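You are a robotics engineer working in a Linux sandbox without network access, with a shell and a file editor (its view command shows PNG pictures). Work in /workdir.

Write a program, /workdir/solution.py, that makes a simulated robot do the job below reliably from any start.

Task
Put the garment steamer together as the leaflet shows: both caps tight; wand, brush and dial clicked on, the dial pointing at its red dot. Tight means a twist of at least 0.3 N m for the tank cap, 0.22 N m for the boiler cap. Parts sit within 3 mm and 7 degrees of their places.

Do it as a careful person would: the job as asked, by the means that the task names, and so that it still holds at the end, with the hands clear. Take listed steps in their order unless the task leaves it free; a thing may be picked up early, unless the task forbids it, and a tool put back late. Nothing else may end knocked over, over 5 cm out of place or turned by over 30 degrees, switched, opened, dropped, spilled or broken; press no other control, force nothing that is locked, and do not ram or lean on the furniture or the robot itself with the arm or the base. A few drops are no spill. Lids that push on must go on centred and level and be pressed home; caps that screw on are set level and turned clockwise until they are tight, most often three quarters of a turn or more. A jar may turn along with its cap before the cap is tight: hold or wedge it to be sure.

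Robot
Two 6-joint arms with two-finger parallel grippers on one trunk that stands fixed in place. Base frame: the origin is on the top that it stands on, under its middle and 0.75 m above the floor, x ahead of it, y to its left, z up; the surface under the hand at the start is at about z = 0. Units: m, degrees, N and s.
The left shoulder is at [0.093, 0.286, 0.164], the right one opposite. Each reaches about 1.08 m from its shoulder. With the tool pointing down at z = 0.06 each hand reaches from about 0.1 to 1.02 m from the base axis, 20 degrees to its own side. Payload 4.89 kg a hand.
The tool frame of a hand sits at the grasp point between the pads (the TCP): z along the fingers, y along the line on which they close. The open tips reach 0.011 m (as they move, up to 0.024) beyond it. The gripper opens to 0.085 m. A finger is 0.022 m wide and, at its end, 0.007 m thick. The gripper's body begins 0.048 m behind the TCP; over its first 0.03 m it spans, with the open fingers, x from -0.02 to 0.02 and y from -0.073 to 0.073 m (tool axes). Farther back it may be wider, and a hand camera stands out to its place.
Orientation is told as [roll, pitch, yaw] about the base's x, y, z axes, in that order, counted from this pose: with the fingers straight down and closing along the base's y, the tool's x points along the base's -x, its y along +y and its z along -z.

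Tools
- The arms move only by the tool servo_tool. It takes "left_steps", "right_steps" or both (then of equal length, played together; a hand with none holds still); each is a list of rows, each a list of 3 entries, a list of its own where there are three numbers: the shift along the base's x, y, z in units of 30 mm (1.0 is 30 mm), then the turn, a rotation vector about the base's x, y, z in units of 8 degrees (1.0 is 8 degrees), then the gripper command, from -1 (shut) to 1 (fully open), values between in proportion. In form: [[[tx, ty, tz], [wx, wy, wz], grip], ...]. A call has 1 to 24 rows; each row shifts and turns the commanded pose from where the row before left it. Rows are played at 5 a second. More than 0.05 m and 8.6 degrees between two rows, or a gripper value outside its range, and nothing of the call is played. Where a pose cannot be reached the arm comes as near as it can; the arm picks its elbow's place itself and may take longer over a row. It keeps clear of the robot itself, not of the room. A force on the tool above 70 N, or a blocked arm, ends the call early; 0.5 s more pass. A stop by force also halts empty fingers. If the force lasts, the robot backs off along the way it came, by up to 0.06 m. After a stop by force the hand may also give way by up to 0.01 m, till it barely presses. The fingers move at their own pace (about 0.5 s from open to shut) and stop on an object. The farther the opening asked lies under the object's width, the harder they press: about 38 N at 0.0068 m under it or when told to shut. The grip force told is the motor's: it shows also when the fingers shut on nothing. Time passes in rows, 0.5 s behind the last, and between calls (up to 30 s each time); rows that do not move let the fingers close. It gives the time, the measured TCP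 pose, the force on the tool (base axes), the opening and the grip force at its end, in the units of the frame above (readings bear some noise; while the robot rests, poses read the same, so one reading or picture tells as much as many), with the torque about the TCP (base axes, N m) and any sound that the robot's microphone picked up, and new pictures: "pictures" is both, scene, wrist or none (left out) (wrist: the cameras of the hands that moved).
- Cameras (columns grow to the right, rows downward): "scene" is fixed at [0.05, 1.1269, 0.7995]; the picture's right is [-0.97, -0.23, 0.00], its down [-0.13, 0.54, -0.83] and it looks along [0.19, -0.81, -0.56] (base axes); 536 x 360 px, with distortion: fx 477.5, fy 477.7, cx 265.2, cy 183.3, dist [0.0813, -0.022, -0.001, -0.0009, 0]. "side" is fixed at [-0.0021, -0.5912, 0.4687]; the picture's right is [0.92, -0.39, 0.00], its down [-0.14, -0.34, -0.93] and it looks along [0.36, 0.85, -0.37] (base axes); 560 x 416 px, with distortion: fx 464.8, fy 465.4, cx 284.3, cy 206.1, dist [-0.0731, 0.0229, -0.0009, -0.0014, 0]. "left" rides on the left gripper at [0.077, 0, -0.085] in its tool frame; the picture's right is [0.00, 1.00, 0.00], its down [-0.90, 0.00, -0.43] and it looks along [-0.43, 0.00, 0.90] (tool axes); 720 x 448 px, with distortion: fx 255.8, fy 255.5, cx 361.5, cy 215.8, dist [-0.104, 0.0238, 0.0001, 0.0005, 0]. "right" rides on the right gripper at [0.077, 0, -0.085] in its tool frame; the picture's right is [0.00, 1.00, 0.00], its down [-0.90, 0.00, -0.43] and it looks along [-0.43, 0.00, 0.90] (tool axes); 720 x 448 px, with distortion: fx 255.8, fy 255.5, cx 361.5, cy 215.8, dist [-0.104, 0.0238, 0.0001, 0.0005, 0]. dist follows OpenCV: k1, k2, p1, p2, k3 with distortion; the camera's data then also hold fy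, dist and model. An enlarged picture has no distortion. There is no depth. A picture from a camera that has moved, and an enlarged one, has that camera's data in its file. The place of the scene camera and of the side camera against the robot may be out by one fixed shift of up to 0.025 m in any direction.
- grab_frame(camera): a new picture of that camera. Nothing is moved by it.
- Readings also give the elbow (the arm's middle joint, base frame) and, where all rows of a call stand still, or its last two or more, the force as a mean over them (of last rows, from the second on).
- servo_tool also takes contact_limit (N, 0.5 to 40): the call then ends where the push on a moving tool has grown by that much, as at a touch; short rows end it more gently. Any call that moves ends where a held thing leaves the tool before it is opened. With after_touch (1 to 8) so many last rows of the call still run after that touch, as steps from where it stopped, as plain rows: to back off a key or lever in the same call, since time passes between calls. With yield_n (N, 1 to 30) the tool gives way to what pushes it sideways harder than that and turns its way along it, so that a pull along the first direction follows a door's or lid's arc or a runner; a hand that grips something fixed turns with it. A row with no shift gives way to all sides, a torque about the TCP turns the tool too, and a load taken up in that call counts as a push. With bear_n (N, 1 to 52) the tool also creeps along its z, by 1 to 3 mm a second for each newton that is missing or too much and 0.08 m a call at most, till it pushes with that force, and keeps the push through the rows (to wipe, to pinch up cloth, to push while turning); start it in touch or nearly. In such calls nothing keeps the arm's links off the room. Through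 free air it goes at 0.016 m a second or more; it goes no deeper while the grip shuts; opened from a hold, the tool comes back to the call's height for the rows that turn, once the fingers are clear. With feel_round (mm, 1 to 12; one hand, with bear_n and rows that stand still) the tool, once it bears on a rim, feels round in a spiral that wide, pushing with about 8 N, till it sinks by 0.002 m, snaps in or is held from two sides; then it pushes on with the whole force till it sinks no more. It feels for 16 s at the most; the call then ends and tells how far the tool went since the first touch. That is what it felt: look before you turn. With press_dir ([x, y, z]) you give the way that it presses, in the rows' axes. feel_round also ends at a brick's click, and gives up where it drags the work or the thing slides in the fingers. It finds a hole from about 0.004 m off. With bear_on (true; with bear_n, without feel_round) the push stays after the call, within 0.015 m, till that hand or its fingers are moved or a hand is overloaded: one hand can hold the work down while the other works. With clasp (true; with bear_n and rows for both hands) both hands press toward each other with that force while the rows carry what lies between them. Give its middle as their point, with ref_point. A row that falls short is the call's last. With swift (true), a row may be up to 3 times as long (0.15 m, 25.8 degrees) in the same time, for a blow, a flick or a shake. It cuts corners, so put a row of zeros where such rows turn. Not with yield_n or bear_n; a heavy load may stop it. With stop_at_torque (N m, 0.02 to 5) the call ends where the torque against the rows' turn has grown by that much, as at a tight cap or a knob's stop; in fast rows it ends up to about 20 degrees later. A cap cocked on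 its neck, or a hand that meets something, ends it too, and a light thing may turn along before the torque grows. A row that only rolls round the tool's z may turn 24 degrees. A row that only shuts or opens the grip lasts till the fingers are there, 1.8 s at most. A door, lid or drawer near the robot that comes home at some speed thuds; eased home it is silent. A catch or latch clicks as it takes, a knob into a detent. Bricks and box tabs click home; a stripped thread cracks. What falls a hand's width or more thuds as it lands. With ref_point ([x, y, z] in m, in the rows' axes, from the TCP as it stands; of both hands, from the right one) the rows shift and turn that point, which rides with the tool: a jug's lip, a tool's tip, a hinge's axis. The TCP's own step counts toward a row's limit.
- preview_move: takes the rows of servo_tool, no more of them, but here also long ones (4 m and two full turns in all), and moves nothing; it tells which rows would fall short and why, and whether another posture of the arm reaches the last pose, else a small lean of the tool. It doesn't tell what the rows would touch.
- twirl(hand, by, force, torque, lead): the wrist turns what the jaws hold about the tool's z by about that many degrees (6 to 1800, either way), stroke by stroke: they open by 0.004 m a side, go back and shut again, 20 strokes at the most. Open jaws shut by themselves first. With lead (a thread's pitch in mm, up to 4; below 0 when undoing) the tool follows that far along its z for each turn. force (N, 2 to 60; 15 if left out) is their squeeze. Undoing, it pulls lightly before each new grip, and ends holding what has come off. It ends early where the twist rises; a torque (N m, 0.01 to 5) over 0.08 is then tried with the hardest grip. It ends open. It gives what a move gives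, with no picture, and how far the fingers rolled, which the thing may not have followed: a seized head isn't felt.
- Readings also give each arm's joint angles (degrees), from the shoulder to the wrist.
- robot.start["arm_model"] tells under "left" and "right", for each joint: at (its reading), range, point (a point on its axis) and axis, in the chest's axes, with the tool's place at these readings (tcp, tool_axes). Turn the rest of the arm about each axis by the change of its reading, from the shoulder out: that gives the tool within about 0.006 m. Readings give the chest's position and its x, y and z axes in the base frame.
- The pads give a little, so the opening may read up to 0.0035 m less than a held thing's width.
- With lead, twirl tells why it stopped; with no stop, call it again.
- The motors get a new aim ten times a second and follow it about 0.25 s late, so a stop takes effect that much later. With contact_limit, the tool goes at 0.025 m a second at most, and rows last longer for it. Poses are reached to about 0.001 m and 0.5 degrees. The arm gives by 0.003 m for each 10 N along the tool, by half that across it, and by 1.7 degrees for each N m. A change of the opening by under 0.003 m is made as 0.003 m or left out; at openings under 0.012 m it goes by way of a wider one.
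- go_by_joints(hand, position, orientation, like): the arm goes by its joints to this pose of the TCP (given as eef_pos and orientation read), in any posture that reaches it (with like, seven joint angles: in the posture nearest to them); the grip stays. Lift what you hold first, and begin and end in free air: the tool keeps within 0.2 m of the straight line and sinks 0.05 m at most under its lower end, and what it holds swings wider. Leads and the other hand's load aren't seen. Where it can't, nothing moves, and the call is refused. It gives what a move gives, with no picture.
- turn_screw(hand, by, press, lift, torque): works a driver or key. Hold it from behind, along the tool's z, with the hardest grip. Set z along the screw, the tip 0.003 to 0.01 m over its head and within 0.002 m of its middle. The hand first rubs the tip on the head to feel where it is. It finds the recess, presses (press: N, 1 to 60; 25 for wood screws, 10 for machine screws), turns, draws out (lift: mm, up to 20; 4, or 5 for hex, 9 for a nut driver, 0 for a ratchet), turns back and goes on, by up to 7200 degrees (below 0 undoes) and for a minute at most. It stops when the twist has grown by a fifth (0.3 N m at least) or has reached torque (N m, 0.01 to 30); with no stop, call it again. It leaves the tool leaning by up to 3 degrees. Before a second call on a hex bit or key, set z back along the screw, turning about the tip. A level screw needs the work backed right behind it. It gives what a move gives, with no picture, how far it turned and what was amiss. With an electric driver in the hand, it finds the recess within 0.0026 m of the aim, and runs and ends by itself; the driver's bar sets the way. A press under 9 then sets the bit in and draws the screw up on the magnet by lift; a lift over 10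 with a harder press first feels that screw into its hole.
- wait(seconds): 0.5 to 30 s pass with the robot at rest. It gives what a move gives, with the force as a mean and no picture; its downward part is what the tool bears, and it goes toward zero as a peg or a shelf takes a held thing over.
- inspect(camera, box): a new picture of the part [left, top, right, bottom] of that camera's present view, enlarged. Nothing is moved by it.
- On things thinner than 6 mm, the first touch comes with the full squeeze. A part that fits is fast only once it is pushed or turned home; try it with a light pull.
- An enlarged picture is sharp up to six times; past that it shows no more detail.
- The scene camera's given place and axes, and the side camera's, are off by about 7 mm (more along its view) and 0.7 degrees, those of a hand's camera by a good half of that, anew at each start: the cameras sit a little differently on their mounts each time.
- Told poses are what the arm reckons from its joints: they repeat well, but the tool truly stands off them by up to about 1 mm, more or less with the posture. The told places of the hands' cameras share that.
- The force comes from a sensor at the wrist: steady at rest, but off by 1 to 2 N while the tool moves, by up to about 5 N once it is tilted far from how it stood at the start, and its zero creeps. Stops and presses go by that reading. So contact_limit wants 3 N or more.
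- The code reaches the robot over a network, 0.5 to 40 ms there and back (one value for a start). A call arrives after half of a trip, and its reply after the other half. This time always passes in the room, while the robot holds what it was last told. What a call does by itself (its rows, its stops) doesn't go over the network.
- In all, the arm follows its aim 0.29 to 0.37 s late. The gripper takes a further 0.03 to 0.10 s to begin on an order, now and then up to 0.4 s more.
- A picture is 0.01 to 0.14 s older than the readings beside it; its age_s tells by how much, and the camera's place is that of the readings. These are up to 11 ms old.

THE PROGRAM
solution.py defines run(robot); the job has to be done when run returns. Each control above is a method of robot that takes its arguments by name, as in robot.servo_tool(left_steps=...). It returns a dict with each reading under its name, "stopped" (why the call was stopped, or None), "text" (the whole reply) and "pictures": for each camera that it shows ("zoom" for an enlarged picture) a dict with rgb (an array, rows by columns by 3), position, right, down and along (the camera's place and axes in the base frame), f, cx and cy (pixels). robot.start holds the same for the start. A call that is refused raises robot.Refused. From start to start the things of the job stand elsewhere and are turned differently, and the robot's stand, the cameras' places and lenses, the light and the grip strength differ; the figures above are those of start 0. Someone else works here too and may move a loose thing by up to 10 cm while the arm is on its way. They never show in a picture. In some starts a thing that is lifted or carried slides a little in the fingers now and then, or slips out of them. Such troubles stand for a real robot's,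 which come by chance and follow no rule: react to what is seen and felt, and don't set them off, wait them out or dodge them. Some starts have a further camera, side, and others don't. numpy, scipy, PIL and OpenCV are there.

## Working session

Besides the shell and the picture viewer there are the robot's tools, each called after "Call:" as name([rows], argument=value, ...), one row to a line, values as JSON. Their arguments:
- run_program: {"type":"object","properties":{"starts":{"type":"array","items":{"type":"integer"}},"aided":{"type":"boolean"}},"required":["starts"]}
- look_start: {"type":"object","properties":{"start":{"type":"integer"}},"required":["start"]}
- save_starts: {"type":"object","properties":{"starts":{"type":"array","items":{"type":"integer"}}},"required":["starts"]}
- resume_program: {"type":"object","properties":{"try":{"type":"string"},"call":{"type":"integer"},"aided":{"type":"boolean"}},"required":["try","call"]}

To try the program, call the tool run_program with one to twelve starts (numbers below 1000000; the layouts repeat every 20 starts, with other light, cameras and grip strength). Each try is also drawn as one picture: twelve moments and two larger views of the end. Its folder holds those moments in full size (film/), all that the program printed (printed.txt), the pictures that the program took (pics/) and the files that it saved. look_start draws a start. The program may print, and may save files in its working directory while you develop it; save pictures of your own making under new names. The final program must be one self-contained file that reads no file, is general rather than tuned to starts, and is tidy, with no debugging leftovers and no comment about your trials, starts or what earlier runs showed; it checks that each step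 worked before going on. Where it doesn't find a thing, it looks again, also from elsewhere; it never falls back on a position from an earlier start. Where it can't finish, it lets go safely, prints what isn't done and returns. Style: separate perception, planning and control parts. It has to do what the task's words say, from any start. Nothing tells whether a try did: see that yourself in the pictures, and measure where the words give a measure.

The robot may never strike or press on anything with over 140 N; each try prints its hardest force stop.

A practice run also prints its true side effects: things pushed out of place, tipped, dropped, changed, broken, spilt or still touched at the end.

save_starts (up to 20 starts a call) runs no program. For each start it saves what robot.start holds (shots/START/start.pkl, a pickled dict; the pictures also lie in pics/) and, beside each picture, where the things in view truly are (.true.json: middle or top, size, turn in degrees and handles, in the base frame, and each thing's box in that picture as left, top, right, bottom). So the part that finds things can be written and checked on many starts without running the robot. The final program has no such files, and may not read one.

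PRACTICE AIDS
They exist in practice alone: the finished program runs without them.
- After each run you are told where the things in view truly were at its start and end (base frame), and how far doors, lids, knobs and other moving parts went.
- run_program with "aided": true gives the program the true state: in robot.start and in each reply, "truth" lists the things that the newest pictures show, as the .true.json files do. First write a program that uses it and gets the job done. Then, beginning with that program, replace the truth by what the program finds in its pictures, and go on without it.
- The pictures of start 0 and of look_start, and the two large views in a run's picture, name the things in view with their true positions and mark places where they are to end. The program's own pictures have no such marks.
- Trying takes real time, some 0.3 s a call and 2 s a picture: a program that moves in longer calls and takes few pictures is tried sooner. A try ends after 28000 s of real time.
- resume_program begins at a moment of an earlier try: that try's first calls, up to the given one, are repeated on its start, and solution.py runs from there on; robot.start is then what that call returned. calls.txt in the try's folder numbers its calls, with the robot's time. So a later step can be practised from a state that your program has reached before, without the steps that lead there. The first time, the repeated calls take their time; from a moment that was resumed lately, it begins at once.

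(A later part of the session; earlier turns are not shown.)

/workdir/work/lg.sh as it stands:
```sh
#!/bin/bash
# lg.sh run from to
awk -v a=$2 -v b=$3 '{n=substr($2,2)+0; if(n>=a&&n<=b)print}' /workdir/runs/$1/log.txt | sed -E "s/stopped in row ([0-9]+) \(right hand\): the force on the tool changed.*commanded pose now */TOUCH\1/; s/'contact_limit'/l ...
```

```bash
cd /workdir; cat work/src/c_scene.py work/src/d_plan.py
```

```text
PLAY = (0.7, 0.7, 0.5, 0, 0, 0.7)  # how far a fitted part may stand off its seat, in mm and degrees
BASE_SPREAD = (5, 5, 0, 0, 0, 3)  # how far the base may stand from where it was first found
FREE_SPIN = 10  # how far a round part may be turned from where it is believed to point
FLOORS = (3 * MM, 50 * MM)  # heights at which a part may lie: on the bench or a tray, and on the base


class Scene:
    """Where the things are believed to be, which are already fitted, and what the hand holds."""

    def __init__(self):
        self.poses, self.origins, self.fitted, self.faced, self.load = {}, {}, [], set(), None

    def bodies(self, *without):
        things = [(thing.shape, T) for thing, T in self.poses.items() if thing not in without]
        return things + [(thing.holder, T) for thing, T in self.origins.items() if thing.holder]

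    def seat(self, part):
        return self.poses[part.host] @ part.on_host

    def put(self, thing, T):
        """Notes a thing's pose. The base and all that is fitted to it move as one."""
        if thing in self.fitted:
            return self.put(thing.host, T @ inv(thing.on_host))
        self.poses[thing] = T
        for part in self.fitted:
            self.poses[part] = self.seat(part)

    def forget(self, part):
        self.poses.pop(part, None)
        self.faced.discard(part)

    def lose_load(self):
        self.forget(self.load.part)
        self.load = None

    def misfit(self, part, T):
        """A pose against the part's seat: mm aside, mm above, and degrees tilted and turned."""
        local = inv(self.seat(part)) @ T
        turned = abs(heading(local[:, 0])) if part.marks else 0
        return np.hypot(*local[:2, 3]) / MM, local[2, 3] / MM, tilt(local), turned

    def ready_for(self, part):
        return part.host is BASE or part.host in self.fitted

    def engaged(self, part, T):
        """Whether the part has gone on as far as it does before it is fastened."""
        if not self.ready_for(part):
            return False
        aside, above, tilted, turned = self.misfit(part, T)
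        return aside < 2.8 and -3 < above < part.loose + 2.5 and tilted < 6 and (part.round or turned < 6)

    def aligned(self, part, T):
        """Whether the part is engaged and points the right way."""
        return self.engaged(part, T) and self.misfit(part, T)[3] < 5

    def _settle(self, part, guess, views, widest):
        """Refines a loose part's pose; one that is nearly upright is taken to lean only on good evidence."""
        fitting = functools.partial(measure, part.shape, views=views, others=self.bodies(part), widest=widest)
        plain = levelled(guess, part.shape.middle) if tilt(guess) < 20 else guess
        spin = FREE_SPIN if part.round else 3
        leaning = (fitting(guess, spread=(3, 3, 3, lean, lean, spin)) for lean in (5,))
        return plainest(fitting(plain, spread=(3, 3, 3, 0, 0, spin)), leaning)

    def confirm(self, part, views):
        """Measures a loose part near its believed pose; forgets it unless the last view shows it there."""
        self.poses[part] = self._settle(part, self.poses[part], views, 2).pose
        if agreement(part.shape, self.poses[part], views[-1:], self.bodies(part)) < CONVINCING:
            self.forget(part)
        return part in self.poses

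    def confirm_host(self, host, views):
        """Measures the steamer as a whole and then its host part; tells whether the last view shows it."""
        whole, others = assembly(len(self.fitted)), self.bodies(BASE, *self.fitted)
        fitting = functools.partial(measure, whole, views=views, others=others)
        guess = raised(self.poses[BASE], -self.poses[BASE][2, 3])
        dragged = (fitting(guess @ turn(z=angle), spread=(6, 6, 1, 0, 0, 4), widest=4) for angle in (0, -7, -14))
        T = plainest(fitting(guess, spread=(3, 3, 1, 0, 0, 2)), dragged).pose
        if agreement(whole, T, views[-1:], others) < CONVINCING:
            return False
        self.put(BASE, T)
        self.put(host, measure(host.shape, self.poses[host], views, self.bodies(host), PLAY, 1).pose)
        return True

    def confirm_seated(self, part, views):
        """Whether the views show the part home on its host."""
        self.poses[part] = self.seat(part)
        self.confirm_host(part.host, views)
        self.poses[part] = self.seat(part)
        if self.confirm(part, views) and part.round and part.marks:
            self.face(part, views[-1])
            self.confirm(part, views)
        T = self.poses.get(part)
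        return T is not None and self.engaged(part, T) and self.misfit(part, T)[1] < 2.2

    def face(self, part, view):
        """Tells the part's front from its back if the view allows."""
        T = facing(part, self.poses[part], view, self.bodies(part))
        if T is not None:
            self.poses[part] = T
            self.faced.add(part)

    def measure_load(self, view, gap):
        """Notes how the load sits in the fingers: it may have rolled, slid down or swung."""
        load, tool = self.load, view.hand[0][1]
        squashed = tool @ np.diag([1, min(1, gap / (load.grip.width * MM)) if load.grip.soft else 1, 1, 1])
        bare = copy.copy(view)
        bare.hand = view.hand[:1]
        spin = (FREE_SPIN if load.part.round else 1) if load.part.marks and load.rest is None else 0
        pinch = shift(z=tip_reach(load.grip.held_gap) - load.depth / 2)

        def measured(downs, swings, spread, widest=2):
            for down, swing in itertools.product(downs, swings):
                guess = squashed @ pinch @ shift(z=down * MM) @ turn(y=swing) @ inv(pinch) @ load.pose
                yield measure(load.part.shape, guess, [bare], [], (*spread, spin), widest, axes=tool)

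        best = best_of(measured([0], [0], (0.7, 0.3, 0, 0, 0), 1))
        best = plainest(best, measured((0, 4, 8, 13), [0], (2, 0.4, 4, 0, 0)))
        best = plainest(best, measured((0, 5), (-6, 0, 6), (2, 0.4, 4, 0, 3)))
        if best.score < LIKELY + 0.1:
            best = plainest(best, measured([0], (-45, -30, -15, 15, 30, 45), (2, 0.4, 4, 0, 6), 3))
        if best.score > LIKELY:
            load.pose = inv(squashed) @ best.pose

    def calibrate(self, views):
        """Fits the base and the camera's mount together; returns the mount's correction, or None."""
        told = views[0].pose
        for _ in range(2):
            self.put(BASE, fit(BASE.shape, self.poses[BASE], views, [], BASE_SPREAD, BLURS, mount_spread=MOUNT_SPREAD))
        agreed = all(agreement(BASE.shape, self.poses[BASE], [view], []) > CONVINCING for view in views[-4:])
        return inv(told) @ views[0].pose if agreed else None

    def find_base(self, views):
        """Looks for the base in views whose cameras may still be a little off."""
        whole = assembly(len(self.fitted))
        best = best_of(measure(whole, guess, [copy.copy(view) for view in views], [], BASE_SPREAD, 4,
                               mount_spread=MOUNT_SPREAD)
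                       for guess in Planes(views, 3).candidates(whole, np.eye(4), 3))
        if best.score > LIKELY:
            self.put(BASE, best.pose)
        return best.score > LIKELY

    def find_parts(self, views, wanted):
        """Checks each loose part's place against the views, and looks for those that are not there.

        The wanted part may have fallen, so it is looked for in every way that it can lie.
        """
        loose = [part for part in STEPS if part not in self.fitted and not (self.load and self.load.part is part)]
        for part in loose:
            if part in self.poses and self._judge(part, self.poses[part], views).score < LIKELY:
                self.forget(part)
        planes = Planes(views, 1.5)
        for part in sorted(loose, key=lambda part: part is wanted):
            if part not in self.poses:
                guesses = planes.candidates(part.shape, shift(z=FLOORS[0]), 4)
                if part is wanted:
                    guesses += self._fallen(part, planes)
                best = best_of(self._judge(part, guess, views) for guess in guesses)
                if best.score > LIKELY:
                    self.poses[part] = best.pose

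    def _fallen(self, part, planes):
        """Guesses at a part that lies anyhow, or has fallen onto its seat."""
        rests = [raised(rest, floor) for floor in FLOORS for rest in part.rests][1:]
        guesses = [guess for rest in rests for guess in planes.candidates(part.shape, rest, 8)]
        for height in np.arange(0, part.entry, 7) * MM if self.ready_for(part) else ():
            leans = [turn(z=angle) @ turn(x=lean) for lean in (15, 35) for angle in range(0, 360, 45) if part.grip.soft]
            guesses += [self.seat(part) @ shift(z=height) @ lean for lean in (np.eye(4), *leans)]
        return guesses

    def _judge(self, part, guess, views):
        """Refines a guess and rates it; a pose inside another thing counts for nothing."""
        score, T = self._settle(part, guess, views, 3)
        points = apply(T, part.shape.skin)
        inside = any((other.shape.distance(apply(inv(pose), points)) < -2 * MM).mean() > 0.05
                     for other, pose in self.poses.items() if other is not part)
        return Finding(0 if inside and not self.engaged(part, T) else score, T)


# ------------------------------------------------------------------------------------------------
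# Planning
# ------------------------------------------------------------------------------------------------

LEAN = 56  # how far the hand may lean from straight down


class Trouble(Exception):
    """A step did not go as planned."""


class Wrist:
    """Ties a pose of the tool to the places of the wrist's joints and to the last one's angle, its roll."""

    RANGE = 168
    RADIUS = 0.065

    def __init__(self, start, side):
        model = start["arm_model"][side]
        points, along = np.array(model["point"]), np.array(model["tool_axes"][2])
        self.length = (model["tcp"] - points[-2]) @ along
        centre = model["tcp"] - self.length * along
        self.offset = (centre - points[0]) @ model["axis"][1]
        self.links = np.linalg.norm(points[-2] - centre), (points[-3] - points[-2]) @ model["axis"][1]
        self.column = (start["chest position"] + points[0]) * [1, 1, 0]

    def _axes(self, position, along):
        """The axis of the elbow, and the tool's x at no roll."""
        centre = position - self.length * along - self.column
        pan = heading(centre) - math.degrees(math.asin(np.clip(self.offset / np.hypot(*centre[:2]), -1, 1)))
        elbow = turn(z=pan)[:3, 1]
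        return elbow, unit(np.cross(elbow, along))

    def pose(self, position, along, roll):
        x = self._axes(position, along)[1]
        T = shift(*position)
        T[:3, :3] = np.c_[x, np.cross(along, x), along]
        return T @ turn(z=roll)

    def roll(self, T):
        return heading((inv(self.pose(T[:3, 3], T[:3, 2], 0)) @ T)[:, 0])

    def joints(self, T):
        """Points along the middle of the wrist's housings."""
        elbow, x = self._axes(T[:3, 3], T[:3, 2])
        steps = [T[:3, 3] - self.length * T[:3, 2], *[self.links[0] / 2 * x] * 2, *[self.links[1] / 2 * elbow] * 2]
        return np.cumsum(steps, axis=0)

    def between(self, start, goal, shares):
        """Poses on the straight way from start to goal, along which the last joint stays in range."""
        first, last = self.roll(start), self.roll(goal)
        mixes = ((share, start + share * (goal - start)) for share in shares)
        return [self.pose(T[:3, 3], unit(T[:3, 2]), first + share * (last - first)) for share, T in mixes]

    def swung(self, pan, reach, height):
        """The pose, fingers down, with the whole arm swung round to `pan`."""
        return shift(*self.column) @ turn(z=pan) @ shift(reach, self.offset, height) @ DOWN


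class Planner:
    """Chooses holds, viewpoints and routes that keep clear of what is known to stand about."""

    BACK = 0.555      # the boxes at the back of the bench begin here
    CLUTTER = 0.12    # to the sides of the job's things, other things may pile up this high
    RIM = 0.01        # the height of the trays' rims
    CEILING = 0.38
    TRUNK = 0.09      # the robot's own trunk ends here
    BENCH = tuple(itertools.product((0.2, 0.33, 0.45), (0.0, 0.1, 0.19)))  # places between the trays

    def __init__(self, scene, wrist):
        self.scene, self.wrist = scene, wrist
        self.blocked = []  # poses of the tool at which the fingers met something unforeseen

    def _room(self, points, without):
        """How far points keep from the things and from the bounds of the work area."""
        bodies = self.scene.bodies()
        x, y, z = points.T
        farthest, across = [T[0, 3] + 0.03 for _, T in bodies], [T[1, 3] for _, T in bodies] or [0]
        outside = np.maximum(min(across) - y, y - max(across)) - 0.06
        least = min(max([self.BACK, *farthest]) - x.max(), (z - np.minimum(outside, self.CLUTTER)).min())
        for shape, T in self.scene.bodies(without):
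            local = apply(inv(T), points)
            near = np.all((local > shape.low - 0.08) & (local < shape.high + 0.08), axis=1)
            if near.any():
                least = min(least, shape.distance(local[near]).min())
        return least

    def clearance(self, tool, gap, handled=None):
        """How much room the hand and its load have. At a part that is `handled`, the fingers may come low."""
        points, load = [gripper(gap).skin, CAMERA_BODY.skin], self.scene.load
        if load and not handled:
            points.append(apply(load.pose, load.part.shape.skin))
        points, joints = apply(tool, np.concatenate(points)), self.wrist.joints(tool)
        lowest = CAMERA_BODY.lowest(tool) if handled else points[:, 2].min()
        least = min(self._room(points, handled), lowest - self.RIM)
        if tilt(tool) < 170:
            least = min(least, min(self._room(joints, None), joints[:, 2].min() - self.RIM) - Wrist.RADIUS)
        return least

    def clear_above(self, tool, gap):
        """The pose, raised until the hand is free there."""
        for height in np.arange(0, max(self.CEILING - tool[2, 3], MM), 0.01):
            if self.clearance(raised(tool, height), gap) > 15 * MM:
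                return raised(tool, height)
        return None

    def route(self, start, goal, gap):
        """Up, across and down again, no higher than is needed."""
        length = np.linalg.norm((goal - start)[:2, 3])
        swing = abs(self.wrist.roll(goal) - self.wrist.roll(start)) + angle_between(start[:3, 2], goal[:3, 2])
        if length < 5 * MM and swing < 3:
            return [goal]
        shares = np.linspace(0, 1, int(length / 0.012 + swing / 8) + 2)
        for level in np.arange(max(start[2, 3], goal[2, 3], 0.06), self.CEILING, 0.01):
            ends = [raised(T, level - T[2, 3]) for T in (start, goal)]
            needed = min([12 * MM] + [self.clearance(raised(T, 0.5), gap) - MM for T in ends])
            if all(self.clearance(T, gap) > needed for T in self.wrist.between(*ends, shares)):
                return [end for end, T in zip(ends, (start, goal)) if level > T[2, 3] + MM] + [goal]
        raise Trouble("there is no free way")

    def vantage(self, point, azimuth, back, height, gap):
        """A free pose with the camera `height` over a point and `back` from it towards `azimuth`."""
        for swerve, nearer in itertools.product((0, 20, -20, 45, -45, 90, -90, 180), (0, 0.04)):
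            tool = shift(*point) @ turn(z=azimuth + swerve) @ shift(back, 0, height) @ turn(x=180) @ shift(*-CAMERA_AT)
            tool = shift(x=-nearer) @ tool
            if abs(self.wrist.roll(tool)) < Wrist.RANGE and (free := self.clear_above(tool, gap)) is not None:
                return free
        raise Trouble("there is no free place to look from")

    def _merit(self, hold, T, roll):
        """Rates the hand's pose at a part that is at T, by its clearance and the wrist's way from `roll`."""
        tool, gap = hold.tool_at(T), hold.grip.open_gap
        if abs(self.wrist.roll(tool)) > Wrist.RANGE or tilt(tool) < 180 - LEAN:
            return -np.inf
        if tilt(tool) < 170 and self.wrist.joints(tool)[:, 0].min() < self.TRUNK + Wrist.RADIUS:
            return -np.inf
        near, least = stand_off(hold, T), np.inf
        for pose in tool, (tool + near) / 2, near, raised(near, 0.03), raised(near, 0.07):
            least = min(least, self.clearance(pose, gap, hold.part))
            if least < 2 * MM:
                return -np.inf
        blocked = sum(np.linalg.norm((tool - other)[:3, 3]) < 15 * MM and abs(tool[:3, 1] @ other[:3, 1]) > 0.85
                      and angle_between(tool[:3, 2], other[:3, 2]) < 10 for other in self.blocked)
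        return min(least / MM, 14) - abs(self.wrist.roll(tool) - roll) / 40 - 30 * blocked

    def hold(self, part, tool, doubt=None):
        """The best way to take a part, to fit it if it stands upright or else to turn it over; or None.

        `doubt` rates the ground under fingertips that come down lower than a tray's rim.
        """
        T, grip = self.scene.poses[part], part.grip
        holds = [Hold(part, grip, inv(frame @ DOWN @ shift(z=-tip_reach(grip.held_gap)))) for frame in grip.frames()]
        if part.reversible and tilt(T) > 90:
            T = self.scene.poses[part] = T @ shift(z=part.shape.high[2]) @ turn(x=180)

        def merit(hold):
            taking = hold.tool_at(T)
            rating = self._merit(hold, T, self.wrist.roll(tool))
            if doubt and rating > -np.inf and gripper(grip.held_gap).lowest(taking) < self.RIM - 2 * MM:
                rating -= sum(doubt(apply(taking, footprint(grip, side))) for side in (-1, 1))
            if part.marks and rating > -np.inf:
                rating += self._merit(hold, self.scene.seat(part), self.wrist.roll(taking))
            return rating

        return best_by(merit, holds) or self._turning_hold(part, T, self.wrist.roll(tool))

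    def _turning_hold(self, part, T, roll):
        """A hold that sets a fallen part upright, or else lays it where that can be done next."""
        holds = pinch_holds(part, T)
        merits = [self._merit(hold, T, roll) + 40 * hold.rights + hold.depth / MM / 2 for hold in holds]
        ranked = (holds[i] for i in np.argsort(merits)[::-1] if merits[i] > -np.inf)
        return next((hold for hold in ranked if self._leads_on(hold, T)), None)

    def _leads_on(self, hold, T):
        """Whether a part that is taken at T can be brought to where its hold says."""
        if hold.rest is None:
            return any(self._merit(hold, self.scene.seat(hold.part) @ spin, 0) > -np.inf for spin in hold.part.spins)
        return any(merit > -np.inf for merit, _ in self._landings(hold, T))

    def _spots(self, part, T):
        """Level places: where things stood, the bench away from the trays, and the tank's socket."""
        scene = self.scene
        on_trays = [scene.origins.get(other, scene.poses.get(other, T))[:2, 3] for other in STEPS]
        spots = [shift(*origin[:3, 3]) for other, origin in scene.origins.items() if not other.holder]
        spots += [shift(*xy) for xy in self.BENCH if np.linalg.norm(np.subtract(on_trays, xy), axis=1).min() > 0.09]
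        return spots if TANK in scene.fitted or part is TANK else [*spots, scene.seat(TANK)]

    def _landings(self, hold, T):
        """The free poses in which a held part could be put down as its hold says, each with its merit."""
        part, roll = hold.part, self.wrist.roll(hold.tool_at(T))
        rest = shift(*-apply(hold.rest, part.shape.middle)[:2]) @ hold.rest
        sequels = [later for later in ([] if hold.rights else pinch_holds(part, rest))
                   if later.rights and self._leads_on(later, T)]
        for spot, yaw in itertools.product(self._spots(part, T), range(0, 360, 30)):
            pose = spot @ turn(z=yaw) @ rest
            room = self._room(apply(raised(pose, 12 * MM), part.shape.skin), part)
            merit = self._merit(hold, pose, roll) + min(room / MM, 40) / 4 if room > 6 * MM else -np.inf
            if merit > -np.inf and not hold.rights:
                merit += max((self._merit(later, pose, roll) for later in sequels), default=-np.inf)
            yield merit, pose

    def landing(self, hold, T):
        """The best pose in which to put down a held part that is now at T."""
        merit, pose = max(self._landings(hold, T), key=lambda landing: landing[0], default=(-np.inf, None))
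        if merit == -np.inf:
            raise Trouble("there is no room to put it down")
        return pose

    def spin(self, tool):
        """The turn about its seat with which the load is best put on; a cap is left room to be screwed."""
        load, part = self.scene.load, self.scene.load.part
        roll = -Wrist.RANGE if part.twist else self.wrist.roll(tool)
        best = best_by(lambda spin: self._merit(load, self.scene.seat(part) @ spin, roll), part.spins)
        if best is None:
            load.rest = np.eye(4)
            raise Trouble("its seat cannot be reached with this hold")
        return best


def best_by(merit, options):
    """The option with the highest merit; None if there is none that will do."""
    merits = [merit(option) for option in options]
    return options[int(np.argmax(merits))] if max(merits, default=-np.inf) > -np.inf else None


def pinch_holds(part, T):
    """The holds on a part that lies at T, each with a rest in which the hand could put it down again."""
    holds = []
    for grip in part.pinches:
        level = [frame for frame in grip.frames() if abs((T @ frame)[2, 1]) < (0.14 if part.round else 0.3)]
        for frame, lean in itertools.product(level[::len(level) // 12 + 1], range(0, 360, 9)):
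            tips = frame @ turn(y=lean) @ DOWN
            spin = turn(z=-heading(frame[:, 0])) if part.round else np.eye(4)
            for rest in (rest @ spin for rest in part.rests):
                leans = 180 - tilt(T @ tips), 180 - tilt(rest @ tips)
                turned = angle_between(rest[2, :3], T[2, :3]) > 45
                if max(leans) < (LEAN if turned else 23) and tilt(rest) < 135:
                    holds += deepest(Hold(part, grip, inv(tips), rest), T)
    return [dataclasses.replace(hold, rest=None) if hold.rights and not part.stands else hold for hold in holds]


def deepest(hold, T):
    """The hold, given for the fingertips, as deep as the part and the floor allow; none if none does."""
    shape, grip = hold.part.shape, hold.grip
    shut, opened = gripper(grip.held_gap), gripper(grip.open_gap)
    for deeper in np.arange(12, -4, -2) * MM:
        trial = dataclasses.replace(hold, pose=shift(z=tip_reach(grip.held_gap) - deeper) @ hold.pose)
        way = (shift(z=back) @ trial.pose for back in np.linspace(0, trial.depth, 5))
        if (shut.lowest(trial.tool_at(T)) > shape.lowest(T) + MM and shut.lowest(trial.tool_at(hold.rest)) > MM
                and all(opened.distance(apply(pose, shape.skin)).min() > 0.5 * MM for pose in way)):
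            return [trial]
    return []


def stand_off(hold, T):
    """The tool's pose with the fingertips drawn back clear of a part at T."""
    return hold.tool_at(T) @ shift(z=-hold.depth - 12 * MM)


def footprint(grip, side):
    """The points, in the tool frame, over which a fingertip comes down and closes."""
    across = side * np.linspace((grip.width / 2 + 2) * MM, grip.open_gap / 2 + 11 * MM, 24)
    return np.array(list(itertools.product(np.linspace(-13, 13, 14) * MM, across, [tip_reach(grip.held_gap)])))
```

```bash
cd /workdir; cat work/src/e_control.py work/src/f_job.py
```

```text
# ------------------------------------------------------------------------------------------------
# Control
# ------------------------------------------------------------------------------------------------

class Arm:
    """One arm: its `pose` as measured, and its `aim`, from which the rows of a move are counted."""

    def __init__(self, robot, side):
        self.robot, self.side = robot, side
        self.wrist = Wrist(robot.start, side)
        self.opening, self.clicked = FULL_GAP, False
        self._read(robot.start)

    def _read(self, reply):
        self.pose = shift(*reply[f"{self.side}_eef_pos"])
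        self.pose[:3, :3] = Rotation.from_euler("xyz", reply[f"{self.side}_orientation"], degrees=True).as_matrix()
        self.pose = self.aim = self.pose @ DOWN
        self.gap, self.gripping = reply[f"{self.side}_finger_gap"], reply[f"{self.side}_gripper_force"] > 0.6
        self.stopped, self.text = reply["stopped"], reply["text"]
        self.slipped = "left the tool" in self.text
        self.clicked |= any(line.startswith("heard") and ("snap" in line or "click" in line)
                            for line in self.text.splitlines())

    def _call(self, control, **arguments):
        try:
            self._read(control(**arguments))
        except self.robot.Refused as refusal:
            raise Trouble(str(refusal)) from refusal

    def _play(self, steps, goal=None, **options):
        """Plays steps, each a shift and a rotation vector, until they end at `goal` or are stopped."""
        grip = float(np.clip(2 * self.opening / FULL_GAP - 1, -1, 1))
        rows = [[(step[:3] / 0.03).tolist(), (step[3:] / 8).tolist(), grip] for step in steps]
        for first in range(0, len(rows), 24):
            self._call(self.robot.servo_tool, **{f"{self.side}_steps": rows[first:first + 24]}, **options)
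            if self.stopped:
                return
        if goal is not None:
            self.aim = goal

    def _steps(self, goal, stride, ramp_rows):
        """The fewest steps to the goal that are short enough, with gentle ends."""
        for count in itertools.count(1):
            sizes = np.minimum(np.minimum(np.arange(count) + 1, count - np.arange(count)), ramp_rows)
            poses = [self.aim, *self.wrist.between(self.aim, goal, np.cumsum(sizes) / sizes.sum())]
            steps = np.array([np.r_[(b - a)[:3, 3], rotation_vector(b @ inv(a))] for a, b in zip(poses, poses[1:])])
            if np.linalg.norm(steps[:, :3], axis=1).max() <= stride and np.linalg.norm(steps[:, 3:], axis=1).max() < 8.4:
                return steps

    def move(self, goal, stride=45 * MM):
        far = np.linalg.norm((goal - self.aim)[:2, 3]) > 0.02
        self._play(self._steps(goal, stride, 2), goal)
        if self.stopped:
            raise Trouble(self.stopped)
        if np.linalg.norm((goal - self.pose)[:3, 3]) > 15 * MM:
            raise Trouble("the arm fell short of its aim")
        if far:  # The joints' scatter averages out; a lasting offset is taken up by degrees.
            self.aim = self.wrist.between(goal, self.pose, [0.3])[0]

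    def lift(self, height, stride=45 * MM):
        self.move(raised(self.aim, height), stride)

    def probe(self, goal, force, stride=4 * MM):
        """Moves until the goal is reached or something pushes back; tells whether something did."""
        self._play(self._steps(goal, stride, 1), goal, contact_limit=force)
        if self.stopped and "as much as was asked" not in self.stopped:
            raise Trouble(self.stopped)
        return bool(self.stopped)

    def feel_in(self, force):
        self._play([np.zeros(6)] * 2, bear_n=force, feel_round=4, press_dir=[0, 0, -1])

    def set_opening(self, opening):
        if abs(opening - self.opening) > MM:
            self.opening = opening
            self._play([np.zeros(6)], self.aim)

    def start_thread(self, angle):
        """Turns clockwise under a light push."""
        self._play([np.r_[0, 0, 0, 12 * self.pose[:3, 2]]] * int(angle / 12), bear_n=6, stop_at_torque=0.15)

    def tighten(self, twist, pitch):
        """Screws on, stroke by stroke; tells whether the twist was reached."""
        self._call(self.robot.twirl, hand=self.side, by=1200, force=25, torque=twist, lead=pitch)
        self.opening = self.gap
        return "rose to the torque" in self.text


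class Camera:
    """The hand camera, and the correction that its told place needs."""

    def __init__(self, robot, arm):
        self.robot, self.arm = robot, arm
        self.wide = View(robot.start["pictures"][arm.side], np.eye(4), None)
        self.on_tool = inv(arm.pose) @ self.wide.pose
        self.mount = np.eye(4)

    def view(self, points, load):
        """An enlarged picture that holds the points, or else all that lies before the fingers."""
        size = np.array(self.wide.rgb.shape[1::-1])
        low, high = np.array([0.19, 0]) * size, np.array([0.81, 0.62]) * size
        if points is not None:
            self.wide.pose = self.arm.pose @ self.on_tool
            uv = np.clip(self.wide.pixels(points), 0, size)
            low, high = uv.min(0), uv.max(0)
        half = size / 2 * np.clip(((high - low) / size).max(), 1 / 6, 0.8)
        middle = np.clip((low + high) / 2, half, size - half)
        box = [int(v) for v in (*(middle - half), *(middle + half))]
        picture = self.robot.inspect(camera=self.arm.side, box=box)["pictures"]["zoom"]
        held = [(load.part.shape, self.arm.pose @ load.pose)] if load else []
        return View(picture, self.mount, [(gripper(self.arm.gap), self.arm.pose), *held])


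# ------------------------------------------------------------------------------------------------
# The job
# ------------------------------------------------------------------------------------------------

# Places of the TCP (x, y, yaw) from which the bench is looked over: first the middle, then further out.
STATIONS = ([(0.3, 0.26, 0), (0.4, 0.26, 0), (0.4, 0.08, 0), (0.3, 0.08, 0), (0.3, -0.1, 0), (0.4, -0.1, 0)],
            [(0.4, -0.1, 90), (0.2, -0.1, 90), (0.42, 0.08, 180), (0.25, 0.08, 180), (0.2, 0.26, -90), (0.38, 0.26, -90)])
STATION_HEIGHT = 0.28
ATTEMPTS = 6
ANGLE_TOLERANCE = 7


class Job:
    def __init__(self, robot):
        self.arm, self.idle_arm = Arm(robot, "right"), Arm(robot, "left")
        self.camera = Camera(robot, self.arm)
        self.scene = Scene()
        self.planner = Planner(self.scene, self.arm.wrist)
        self.calibrated, self.askew = False, []

    # Getting about and looking

    def make_room(self):
        """Swings the idle arm round to the back, away from the bench."""
        self.arm.move(shift(0.33, 0, 0.3) @ DOWN)
        for pan, reach in ((15, 0.33), (65, 0.33), (115, 0.33), (165, 0.42)):
            self.idle_arm.move(self.idle_arm.wrist.swung(pan, reach, 0.36))

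    def go(self, goal):
        for waypoint in self.planner.route(self.arm.aim, goal, self.arm.gap):
            self.arm.move(waypoint, 30 * MM if self.scene.load else 48 * MM)
            self.check_grip()

    def view(self, points=None):
        return self.camera.view(points, self.scene.load)

    def look(self, points, azimuth, back=0.02, height=0.13):
        """A view of the points from above, with the camera `back` from them towards `azimuth`."""
        top = np.r_[points.mean(0)[:2], points[:, 2].max()]
        self.go(self.planner.vantage(top, azimuth, back, height, self.arm.gap))
        return self.view(points)

    def survey(self, wanted):
        """Looks the bench over and notes where the things are, until the wanted one is among them."""
        views = []
        for stations in STATIONS:
            for x, y, yaw in stations:
                self.go(self.planner.clear_above(shift(x, y, STATION_HEIGHT) @ turn(z=yaw) @ DOWN, self.arm.gap))
                views.append(self.view())
            if wanted is BASE and not self.scene.find_base(views):
                continue
            if not self.calibrated:
                self.calibrate(views)
            self.scene.find_parts(views, wanted)
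            if wanted in self.scene.poses:
                return
        raise Trouble(f"the {wanted.name} is nowhere to be seen")

    def calibrate(self, views):
        """Learns how the camera sits on the hand, from views of the base from four sides."""
        middle = apply(self.scene.poses[BASE], np.array([0, 0, 0.05]))
        around = []
        for azimuth in (120, 210, 300, 20):
            self.go(self.planner.vantage(middle, azimuth, 0.03, 0.2, self.arm.gap))
            around.append(self.view())
        mount = self.scene.calibrate(views + around)
        if mount is None:
            raise Trouble("the base did not stay in its place")
        self.camera.mount, self.calibrated = mount, True

    def locate(self, part):
        """Measures a part from above, after a new search if it has moved. Returns the view."""
        for _ in range(3):
            if part not in self.scene.poses:
                self.survey(part)
            hold, T = self.planner.hold(part, self.arm.pose), self.scene.poses[part]
            view = self.look(part.shape.box(T, 10 * MM), heading((hold.tool_at(T) if hold else self.arm.pose)[:, 0]))
            if self.scene.confirm(part, [view]):
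                return view
        raise Trouble("it is not where it seemed to be")

    def find_front(self, part, overhead):
        """Tells front from back by the marks, with a look from the side if they face that way."""
        self.scene.face(part, overhead)
        sides = [self.scene.poses[part] @ turn(z=angle) for angle in (0, 180)]
        for T in sorted(sides, key=lambda T: T[0, :3] @ part.marks.normal):
            if part not in self.scene.faced:
                spots = apply(T, np.array(part.marks.spots) * MM)
                region = np.r_[spots - 0.02, spots + 0.02]
                self.scene.face(part, self.look(region, heading(T[:3, :3] @ part.marks.normal), 0.11, 0.11))
        if part not in self.scene.faced:
            raise Trouble("its front cannot be told from its back")

    # Handling

    def take(self, part):
        """Finds a part and closes the fingers on it."""
        scene, arm = self.scene, self.arm
        overhead = self.locate(part)
        if part.marks and (tilt(scene.poses[part]) < LEAN or not part.stands):
            self.find_front(part, overhead)
        hold = self.planner.hold(part, arm.pose, functools.partial(unevenness, overhead))
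        if hold is None:
            raise Trouble("it cannot be reached")
        arm.set_opening(hold.grip.open_gap)
        self.go(stand_off(hold, scene.poses[part]))
        if not scene.confirm(part, [overhead, self.view(part.shape.box(scene.poses[part], 6 * MM))]):
            raise Trouble("it has moved")
        T = scene.poses[part]
        goal = hold.tool_at(T)
        if arm.probe(goal, 6, 5 * MM) and np.linalg.norm((goal - arm.pose)[:3, 3]) > hold.depth / 4:
            self.planner.blocked.append(goal)
            raise Trouble("the fingers met something")
        # The tips reach further as they close; if that may be onto a tray's rim, the arm gets time to give.
        stages = 5 if gripper(hold.grip.held_gap).lowest(goal) < Planner.RIM - MM else 1
        for opening in np.linspace(arm.opening, (hold.grip.width - hold.grip.squeeze) * MM, stages + 1)[1:]:
            arm.set_opening(opening)
        # The pads centre and square the part; along them it stays as it stood.
        error = inv(arm.pose) @ goal
        hold.pose = shift(error[0, 3], 0, error[2, 3]) @ turn(y=rotation_vector(error)[1]) @ hold.pose
        scene.origins.setdefault(part, scene.poses.pop(part))
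        scene.load = hold
        self.check_grip()
        if hold.grip.soft and T[2, 3] < Planner.RIM:
            self.check_free(T)

    def check_grip(self):
        load, arm = self.scene.load, self.arm
        if load and not (arm.gripping and load.grip.held_gap - 4 * MM < arm.gap < (load.grip.width + 4) * MM):
            self.scene.lose_load()
            raise Trouble("it is not properly in the fingers")

    def check_free(self, T):
        """A soft part that does not give in the fingers, even when lifted a little, is stuck and is left at T."""
        arm, grip = self.arm, self.scene.load.grip
        if arm.gap > grip.held_gap + 8 * MM:
            arm.lift(6 * MM)
            if arm.gap > grip.held_gap + 8 * MM:
                arm.lift(-6 * MM)
                self.release(T)
                raise Trouble("it is stuck fast where it lies")

    def check_load(self):
        """Looks how the load sits in the fingers. One that has nearly slid out is to be taken anew."""
        load = self.scene.load
        view = self.view(load.part.shape.box(self.arm.pose @ shift(z=6 * MM) @ load.pose, 8 * MM))
        self.scene.measure_load(view, self.arm.gap)
        if load.rest is None and load.depth < 4 * MM:
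            load.rest = np.eye(4)
            raise Trouble("it has slid too far in the fingers")

    def lift_off(self):
        """Lifts the load clear; one that is caught is let down again and left."""
        arm, start = self.arm, self.arm.aim
        if arm.probe(raised(start, 0.025), 10, 5 * MM):
            arm.move(start, 5 * MM)
            self.release(arm.pose @ self.scene.load.pose)
            raise Trouble("it is caught on something")
        self.check_grip()

    def set_down(self):
        """Puts the load down on a free, level place, the way up that its hold says."""
        load, arm = self.scene.load, self.arm
        landing = self.planner.landing(load, arm.pose @ load.pose)
        self.lift_off()
        self.go(raised(load.tool_at(landing), 0.02))
        self.check_load()
        self.go(raised(load.tool_at(landing), 0.012))
        arm.probe(raised(load.tool_at(landing), -8 * MM), 4, 3 * MM)
        self.release(raised(landing, max((arm.pose @ load.pose - landing)[2, 3] - 2 * MM, 0)))

    def release(self, T):
        """Opens the fingers from the load, which is left at T, and draws the hand back."""
        load, arm = self.scene.load, self.arm
        self.scene.load, self.scene.poses[load.part] = None, T
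        arm.set_opening(max(arm.opening, load.grip.open_gap))
        arm.move(arm.aim @ shift(z=-load.depth - 14 * MM), 15 * MM)

    def back_off(self):
        """Brings the hand into free air after trouble. A part that is caught is left where it is."""
        scene, arm = self.scene, self.arm
        if scene.load and not arm.gripping:
            scene.lose_load()
        if scene.load and scene.load.grip.soft and arm.slipped:
            scene.load.rest = np.eye(4)
        if arm.gripping and not scene.load:
            arm.set_opening(min(arm.gap + 10 * MM, FULL_GAP))
        if arm.probe(arm.aim @ shift(z=-0.04), 10, 5 * MM) and scene.load:
            self.release(arm.pose @ scene.load.pose)

    # Fitting

    def site(self, part):
        """Points round the place where a part meets its host."""
        reach = part.shape.high[:2].max() + 20 * MM
        corners = np.array(list(itertools.product((-reach, reach), (-reach, reach), (part.entry * MM,))))
        return apply(self.scene.seat(part), corners)

    def load_is_down(self):
        """Whether the load has gone into its place as far as it does before it is fastened."""
        load = self.scene.load
        return self.arm.clicked or self.scene.misfit(load.part, self.arm.pose @ load.pose)[1] < load.part.loose + 2.5

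    def insert(self, part):
        """Carries the load over its host, lines it up by sight and lowers it until it rests."""
        scene, arm = self.scene, self.arm
        self.lift_off()
        arm.clicked = False

        def above_seat(height):
            return scene.load.tool_at(scene.seat(part) @ shift(z=height * MM) @ spin)

        for _ in range(3):
            spin = self.planner.spin(arm.pose)
            overhead = self.look(self.site(part), heading(above_seat(0)[:, 0]), 0)
            self.check_load()
            if scene.confirm_host(part.host, [overhead]):
                break
            self.survey(BASE)
        for _ in range(3):
            self.go(above_seat(part.entry + 10))
            self.check_load()
            if not scene.confirm_host(part.host, [overhead, self.view(self.site(part))]):
                raise Trouble(f"the {part.host.name} is not where it was")
            for height in (part.entry + 3, -4):
                if arm.probe(above_seat(height), 10 if part.clicks else 5, 3 * MM):
                    break
            if not self.load_is_down():
                self.check_grip()
                arm.feel_in(12)
            way_out = max(above_seat(part.entry + 10)[2, 3] - arm.aim[2, 3], 0)
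            if self.load_is_down() or arm.probe(raised(arm.aim, way_out), 8, 3 * MM):
                return
            overhead = self.view(self.site(part))
        scene.load.rest = np.eye(4)
        raise Trouble("it does not go on")

    def screw_on(self, part, fresh):
        """Screws the held cap on with the wrist in line with it; tells whether it came tight."""
        load, arm = self.scene.load, self.arm
        foot = (arm.pose @ load.pose)[:3, 3]
        grip_height = part.grip.tips[2] * MM + tip_reach(part.grip.held_gap)
        square = arm.wrist.pose(foot + grip_height * UP, -UP, arm.wrist.roll(arm.pose))
        if np.linalg.norm((square - arm.pose)[:2, 3]) > MM or tilt(arm.pose) < 179:
            shut = arm.opening
            arm.set_opening(part.grip.open_gap)
            arm.move(square, 3 * MM)
            arm.set_opening(shut)
            load.pose = inv(arm.pose) @ shift(*foot)
        if fresh:
            arm.start_thread(min(300, Wrist.RANGE - arm.wrist.roll(arm.pose)))
        tight = arm.tighten(part.twist + 0.15, part.pitch)
        self.release(self.scene.seat(part))
        return tight

    def click_on(self, part):
        """Pushes the held part home, with the shut fingers if need be; tells whether it clicked."""
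        arm = self.arm
        if not arm.clicked:
            arm.probe(raised(arm.aim, -14 * MM), 17, 2 * MM)
        self.release(self.scene.seat(part))
        if not arm.clicked and tilt(arm.pose) > 165:
            above = arm.aim
            arm.set_opening(0)
            arm.probe(raised(above, -25 * MM), 30, 2 * MM)
            arm.move(above, 10 * MM)
            arm.set_opening(part.grip.open_gap)
        return arm.clicked

    def looks_home(self, part):
        """Checks by sight that a part is in its place; a second look from elsewhere settles a doubt."""
        region = np.r_[self.site(part), part.shape.box(self.scene.seat(part), 10 * MM)]
        first = self.view(region)
        if self.scene.confirm_seated(part, [first]):
            return True
        self.scene.poses.setdefault(part, self.scene.seat(part))
        return self.scene.confirm_seated(part, [first, self.look(region, heading(self.arm.pose[:, 0]) + 90, 0.07)])

    def install(self, part):
        """Fits one part and checks it by sight; raises Trouble if this attempt fails."""
        scene = self.scene
        for _ in range(4):
            if not scene.load:
                self.take(part)
            if scene.load.rest is None:
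                break
            self.set_down()
        else:
            raise Trouble("it does not stay upright")
        fresh = not scene.aligned(part, self.arm.pose @ scene.load.pose)
        if fresh:
            self.insert(part)
        if part.twist:
            fast = self.screw_on(part, fresh)
        elif part.clicks:
            fast = self.click_on(part)
        else:
            fast = True
            self.release(scene.seat(part))
        if not (self.looks_home(part) and fast):
            raise Trouble("it is not home")
        if scene.misfit(part, scene.poses[part])[3] > ANGLE_TOLERANCE:
            self.askew.append(part)  # Pulling it off again would lift the whole steamer.
        scene.fitted.append(part)
        self.arm.clicked = False

    def persist(self, step, thing):
        for _ in range(ATTEMPTS):
            try:
                return step(thing)
            except Trouble as trouble:
                print(f"{thing.name}: {trouble}")
                with contextlib.suppress(Trouble):
                    self.back_off()
        raise Trouble(f"gave up on the {thing.name}")

    def run(self):
        self.make_room()
        self.persist(self.survey, BASE)
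        for part in STEPS:
            self.persist(self.install, part)
            print(f"{part.name}: fitted")

    def withdraw(self):
        """Leaves the hand empty and clear of the things."""
        with contextlib.suppress(Trouble):
            if self.scene.load:
                self.scene.load.rest = np.eye(4) if self.scene.load.rest is None else self.scene.load.rest
                self.set_down()
        with contextlib.suppress(Trouble):
            if self.scene.load:
                self.arm.probe(raised(self.arm.aim, -self.arm.aim[2, 3]), 4)
                self.release(self.arm.pose @ self.scene.load.pose)
            self.arm.lift(0.05)


def run(robot):
    job = Job(robot)
    try:
        job.run()
    except Trouble as trouble:
        print(f"Stopped: {trouble}")
    job.withdraw()
    left = [part.name for part in STEPS if part not in job.scene.fitted] + [f"{part.name} (askew)" for part in job.askew]
    print(f"Not done: {', '.join(left)}" if left else "The steamer is put together.")
```

```bash
cd /workdir; cat work/dbg.py; cat work/build.sh; grep -n ">>>" runs/038_start119/log.txt | head -30; work/lg.sh 038_start119 150 170 260
```

```text
# ---- practice-only logging ----
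import pickle as _pk, time as _time, traceback as _tb
_LOG = open("log.txt", "w", buffering=1)
_S = dict(t=0, truth={}, n=0, calls=0)
_NAME = {'base': 'steamer base', 'dial': 'steam dial', 'filter': 'filter cartridge', 'wand': 'steam wand', 'brush': 'fabric brush'}
def _log(*a): print("%6.1f #%d" % (_S['t'], _S['calls']), *a, file=_LOG)
def _d(T): return '(%.1f %.1f %.1f yaw %.1f tilt %.1f)' % (*(T[:3, 3] * 1e3), heading(T[:, 0]), angle_between(T[:3, 2], UP))
def _true(th):
    t = _S['truth'].get(_NAME.get(th.name, th.name))
    return '' if not t else 'TRUE %s yaw %s tilt %s z %s' % (t['centre'], t['yaw'], t['tilt'], t['foot_top_z'])
class _Proxy:
    def __init__(s, r): s._r = r; s.start = r.start; s.Refused = r.Refused
    def __getattr__(s, name):
        def call(**kw):
            r = getattr(s._r, name)(**kw); _S['calls'] += 1
            _S['t'] = r.get('t', _S['t'])
            if 'truth' in r and name == 'inspect': _S['truth'] = {t['name']: t for t in r['truth']}
            if name in ('servo_tool', 'twirl') and 'left_steps' not in kw:
                extra = ' | '.join(l[:110] for l in r['text'].split('\n') if l and not l.startswith(('left_', 'right_', 'chest', 't:', 'right joints', 'truth')))
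                opt = {k: v for k, v in kw.items() if k != 'right_steps'}
                _log('    .', name[:5], len(kw.get('right_steps', [])), opt or '', np.round(np.array(r['right_eef_pos']) * 1e3, 1).tolist(), r['right_orientation'], 'F', r['right_ft_force'], 'Tz', r['right_wrist_torque'][2], 'gap', round(r['right_finger_gap'] * 1e3, 1), r['right_gripper_force'], extra)
            return r
        return call
def _overlay(name, shape, T, v, others):
    im = v.rgb[:, :, ::-1].copy(); m = EdgeMatch(v, shape, T, others)
    if len(m.points) > 3:
        m.measure(T, 0.35 * MM)
        for u, g in zip(v.pixels(m.world), m.support().max(1)): cv2.circle(im, tuple(np.round(u * 16).astype(int).tolist()), 16, (0, int(255 * g), int(255 * (1 - g))), -1, cv2.LINE_AA, 4)
    _S['n'] += 1; cv2.imwrite('o%03d_%s.jpg' % (_S['n'], name.replace(' ', '_')), im); return _S['n']
def _slim(v):
    return dict(png=cv2.imencode('.jpg', v.rgb, [1, 97])[1], pose=v.pose, focal=v.focal, centre=v.centre, tool=v.hand[0][1], gap=_S['job'].arm.gap, held=[(next(p.name for p in STEPS if p.shape is sh), T) for sh, T in v.hand[1:]])
def _wrap(cls, name, after):
    f = getattr(cls, name)
    def g(self, *a, **k):
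        before = dict(self.poses) if cls is Scene else None
        load = self.load.pose if cls is Scene and self.load else None
        r = f(self, *a, **k); after(self, r, before, load, *a); return r
    setattr(cls, name, g)
def _confirm(s, r, before, load, th, views, *a):
    _pk.dump(dict(views=[_slim(v) for v in views], poses={t.name: T for t, T in before.items()}, fitted=[t.name for t in s.fitted]), open('c%03d.pkl' % (_S['n'] + 1), 'wb'))
    T = s.poses.get(th, before[th]); n = _overlay(th.name, th.shape, T, views[-1], s.bodies(th))
    _log('confirm', th.name, r, _d(T), [round(float(agreement(th.shape, T, [v], s.bodies(th))), 2) for v in views], 'o%d' % n, _true(th), np.round(s.misfit(th, T), 1).tolist() if th.host in s.poses and th in s.poses and s.misfit(th, T)[0] < 10 else '')
def _load(s, r, before, load, view, gap):
    p = s.load.part; tool = view.hand[0][1]; T = tool @ np.diag([1, min(1, gap / (s.load.grip.width * MM)) if s.load.grip.soft else 1, 1, 1]) @ s.load.pose
    b = copy.copy(view); b.hand = view.hand[:1]
    n = _overlay('held ' + p.name, p.shape, T, b, []); e = s.load.pose @ inv(load)
    _log('load', p.name, round(float(agreement(p.shape, T, [b], [])), 2), 'moved', np.round((s.load.pose - load)[:3, 3] * 1e3, 1).tolist(), 'rot', rotation_vector(e).round(1).tolist(), 'depth %.1f' % (s.load.depth * 1e3), _d(tool @ s.load.pose), 'o%d' % n, _true(p))
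def _parts(s, r, before, load, views, *a):
    _S['n'] += 1; _pk.dump(dict(views=[_slim(v) for v in views], poses={t.name: T for t, T in before.items()}, fitted=[t.name for t in s.fitted]), open('survey%03d.pkl' % _S['n'], 'wb'))
    _log('survey', _S['n'], 'missing:', [p.name for p in STEPS if p not in s.poses])
    for p in STEPS:
        if p in s.poses and s.poses[p] is not before.get(p): _log('  found', p.name, _d(s.poses[p]), round(float(s._judge(p, s.poses[p], views)[0]), 2))
def _host(s, r, before, load, th, views):
    _pk.dump(dict(views=[_slim(v) for v in views], poses={t.name: T for t, T in before.items()}, fitted=[t.name for t in s.fitted]), open('c%03d.pkl' % (_S['n'] + 1), 'wb'))
    W, o = assembly(len(s.fitted)), s.bodies(BASE, *s.fitted); n = _overlay('host', W, s.poses[BASE], views[-1], o)
    _log('host', th.name, r, _d(s.poses[th]), [round(float(agreement(W, s.poses[BASE], [v], o)), 2) for v in views], 'o%d' % n, _true(th))
_wrap(Scene, 'confirm_host', _host); _wrap(Scene, 'confirm', _confirm); _wrap(Scene, 'measure_load', _load); _wrap(Scene, 'find_parts', _parts)
_wrap(Scene, 'calibrate', lambda s, r, *a: _log('calibrate', _d(s.poses[BASE]), None if r is None else ((r[:3, 3] * 1e3).round(1).tolist(), Rotation.from_matrix(r[:3, :3]).as_rotvec(degrees=True).round(2).tolist())))
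_wrap(Scene, 'find_base', lambda s, r, *a: _log('find_base', r, _d(s.poses[BASE]) if r else ''))
_wrap(Scene, 'face', lambda s, r, b, l, p, v: _log('face', p.name, p in s.faced, _d(s.poses[p]), round(float(mark_contrast(p, s.poses[p], v, s.bodies(p))), 2)))
_measure = measure; _S['m'] = []
def measure(*a, **k):
    r = _measure(*a, **k); _S['m'] = _S['m'][-8:] + [r]; return r
_init = Job.__init__
def _job_init(self, robot): _init(self, robot); _S['job'] = self
Job.__init__ = _job_init
_print = print
def print(*a, **k):
    if 'file' in k: return _print(*a, **k)
    _log('>>>', *a)
    if not str(a[0]).endswith(': fitted'): _print('%.0fs #%d' % (_S['t'], _S['calls']), *a)
_run = run
def run(robot):
    try: _run(_Proxy(robot))
    except Exception: _log(_tb.format_exc()); raise
#!/bin/bash
cd /workdir/work/src
cat a_model.py b_product.py c_percept.py c_search.py c_scene.py d_plan.py e_control.py f_job.py > ../clean.py
if [ "$1" = clean ]; then cp ../clean.py /workdir/solution.py; else cat ../clean.py ../dbg.py > /workdir/solution.py; fi
cd /workdir; python3 -m py_compile solution.py && wc -l work/clean.py; rm -rf __pycache__
52:  85.0 #52 >>> limescale trap: fitted
67: 101.2 #66 >>> seal ring: stopped in row 6 (right hand): the held thing left the tool; the commanded pose is now the measured one
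107: 183.5 #108 >>> seal ring: fitted
138: 297.1 #137 >>> boiler cap: fitted
169: 331.9 #164 >>> dial: it is not home
199: 431.6 #207 >>> dial: the dial is nowhere to be seen
217: 521.7 #234 >>> dial: the dial is nowhere to be seen
235: 611.3 #261 >>> dial: the dial is nowhere to be seen
253: 699.6 #288 >>> dial: the dial is nowhere to be seen
271: 787.5 #315 >>> dial: the dial is nowhere to be seen
273: 820.0 #316 >>> Stopped: gave up on the dial
275: 821.1 #317 >>> Not done: dial, water tank, filter, tank cap, wand, brush
 315.6 #151 load dial 0.05 moved [0.0,0.0,0.0] rot [0.0,0.0,0.0] depth 10.2 (328.8 87.4 115.8 yaw 152.0 tilt 0.2) o31 
 315.6 #151 host base True (314.5 105.8 -0.4 yaw 152.0 tilt 0.0) [0.83] o32 
 317.8 #152 . servo 4 [288.1,153.3,145.8] [0.2,-0.2,-58.0] F [0.4,-0.2,0.1] Tz 0.02 gap 30.0 28.1 
 318.9 #153 . servo 2 [288.8,153.7,99.9] [0.2,-0.1,-58.0] F [0.3,-0.6,0.8] Tz 0.02 gap 30.0 28.0 
 318.9 #154 load dial 0.0 moved [0.0,0.0,0.0] rot [0.0,0.0,0.0] depth 10.2 (288.9 153.7 69.8 yaw 152.0 tilt 0.2) o33 
 318.9 #155 host base True (314.5 105.8 -0.2 yaw 152.0 tilt 0.0) [0.82,0.75] o34 
 321.0 #156 . servo 3 {lim: 10} [288.9,154.0,93.0] [0.2,-0.1,-58.0] F [-0.2,-0.4,-0.2] Tz 0.01 gap 30.0 27.6 
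 323.4 #157 . servo 6 {lim: 10} [288.8,153.9,80.9] [0.2,-0.2,-57.9] F [-0.2,-0.7,1.9] Tz 0.04 gap 30.0 27.5 TOUCH6l
 325.2 #158 . servo 8 {lim: 17} [288.7,154.0,79.8] [0.3,-0.1,-58.0] F [0.3,0.5,-0.6] Tz 0.0 gap 30.0 28.0 heard: snap | TOUCH7l
 326.3 #159 . servo 1 [289.3,153.1,80.7] [-0.2,0.0,-58.0] F [0.0,-0.3,0.8] Tz 0.02 gap 40.7 0.0 
 327.4 #160 . servo 2 [288.4,153.0,104.3] [-0.2,0.0,-58.0] F [-0.3,0.1,0.1] Tz 0.01 gap 40.7 0.1 
 327.4 #161 host base True (314.3 105.4 -0.4 yaw 151.9 tilt 0.0) [0.82] o35 
 327.4 #161 confirm dial False (288.8 153.1 50.6 yaw 151.9 tilt 0.0) [0.02] o36 
 328.8 #162 . servo 1 [288.6,153.0,123.0] [-0.2,0.0,-58.0] F [-0.7,-0.2,0.1] Tz -0.01 gap 40.7 0.0 
 331.9 #163 . servo 12 [295.4,156.2,123.0] [-0.3,0.1,31.9] F [-0.6,-0.5,0.3] Tz 0.01 gap 40.7 0.1 
 331.9 #164 host base True (314.4 105.9 -0.1 yaw 152.1 tilt 0.0) [0.78,0.88] o37 
 331.9 #164 confirm dial False (288.6 153.5 50.9 yaw 152.1 tilt 0.0) [0.0,0.26] o38 
 331.9 #164 >>> dial: it is not home
 335.1 #165 . servo 9 {lim: 10} [295.1,156.1,163.0] [-0.3,0.1,31.9] F [0.1,-0.1,-0.3] Tz 0.01 gap 40.7 0.2 
 336.7 #166 . servo 4 [295.5,156.2,280.1] [-0.3,0.0,31.9] F [-0.3,-0.4,-0.1] Tz 0.01 gap 40.7 0.1 
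 338.4 #167 . servo 5 [300.8,259.1,280.4] [-0.6,0.1,0.1] F [0.1,-0.4,0.3] Tz -0.02 gap 40.7 0.1 
 340.3 #169 . servo 4 [400.6,259.5,280.4] [0.0,0.0,0.1] F [-0.1,0.0,0.2] Tz -0.01 gap 40.7 0.1 
```

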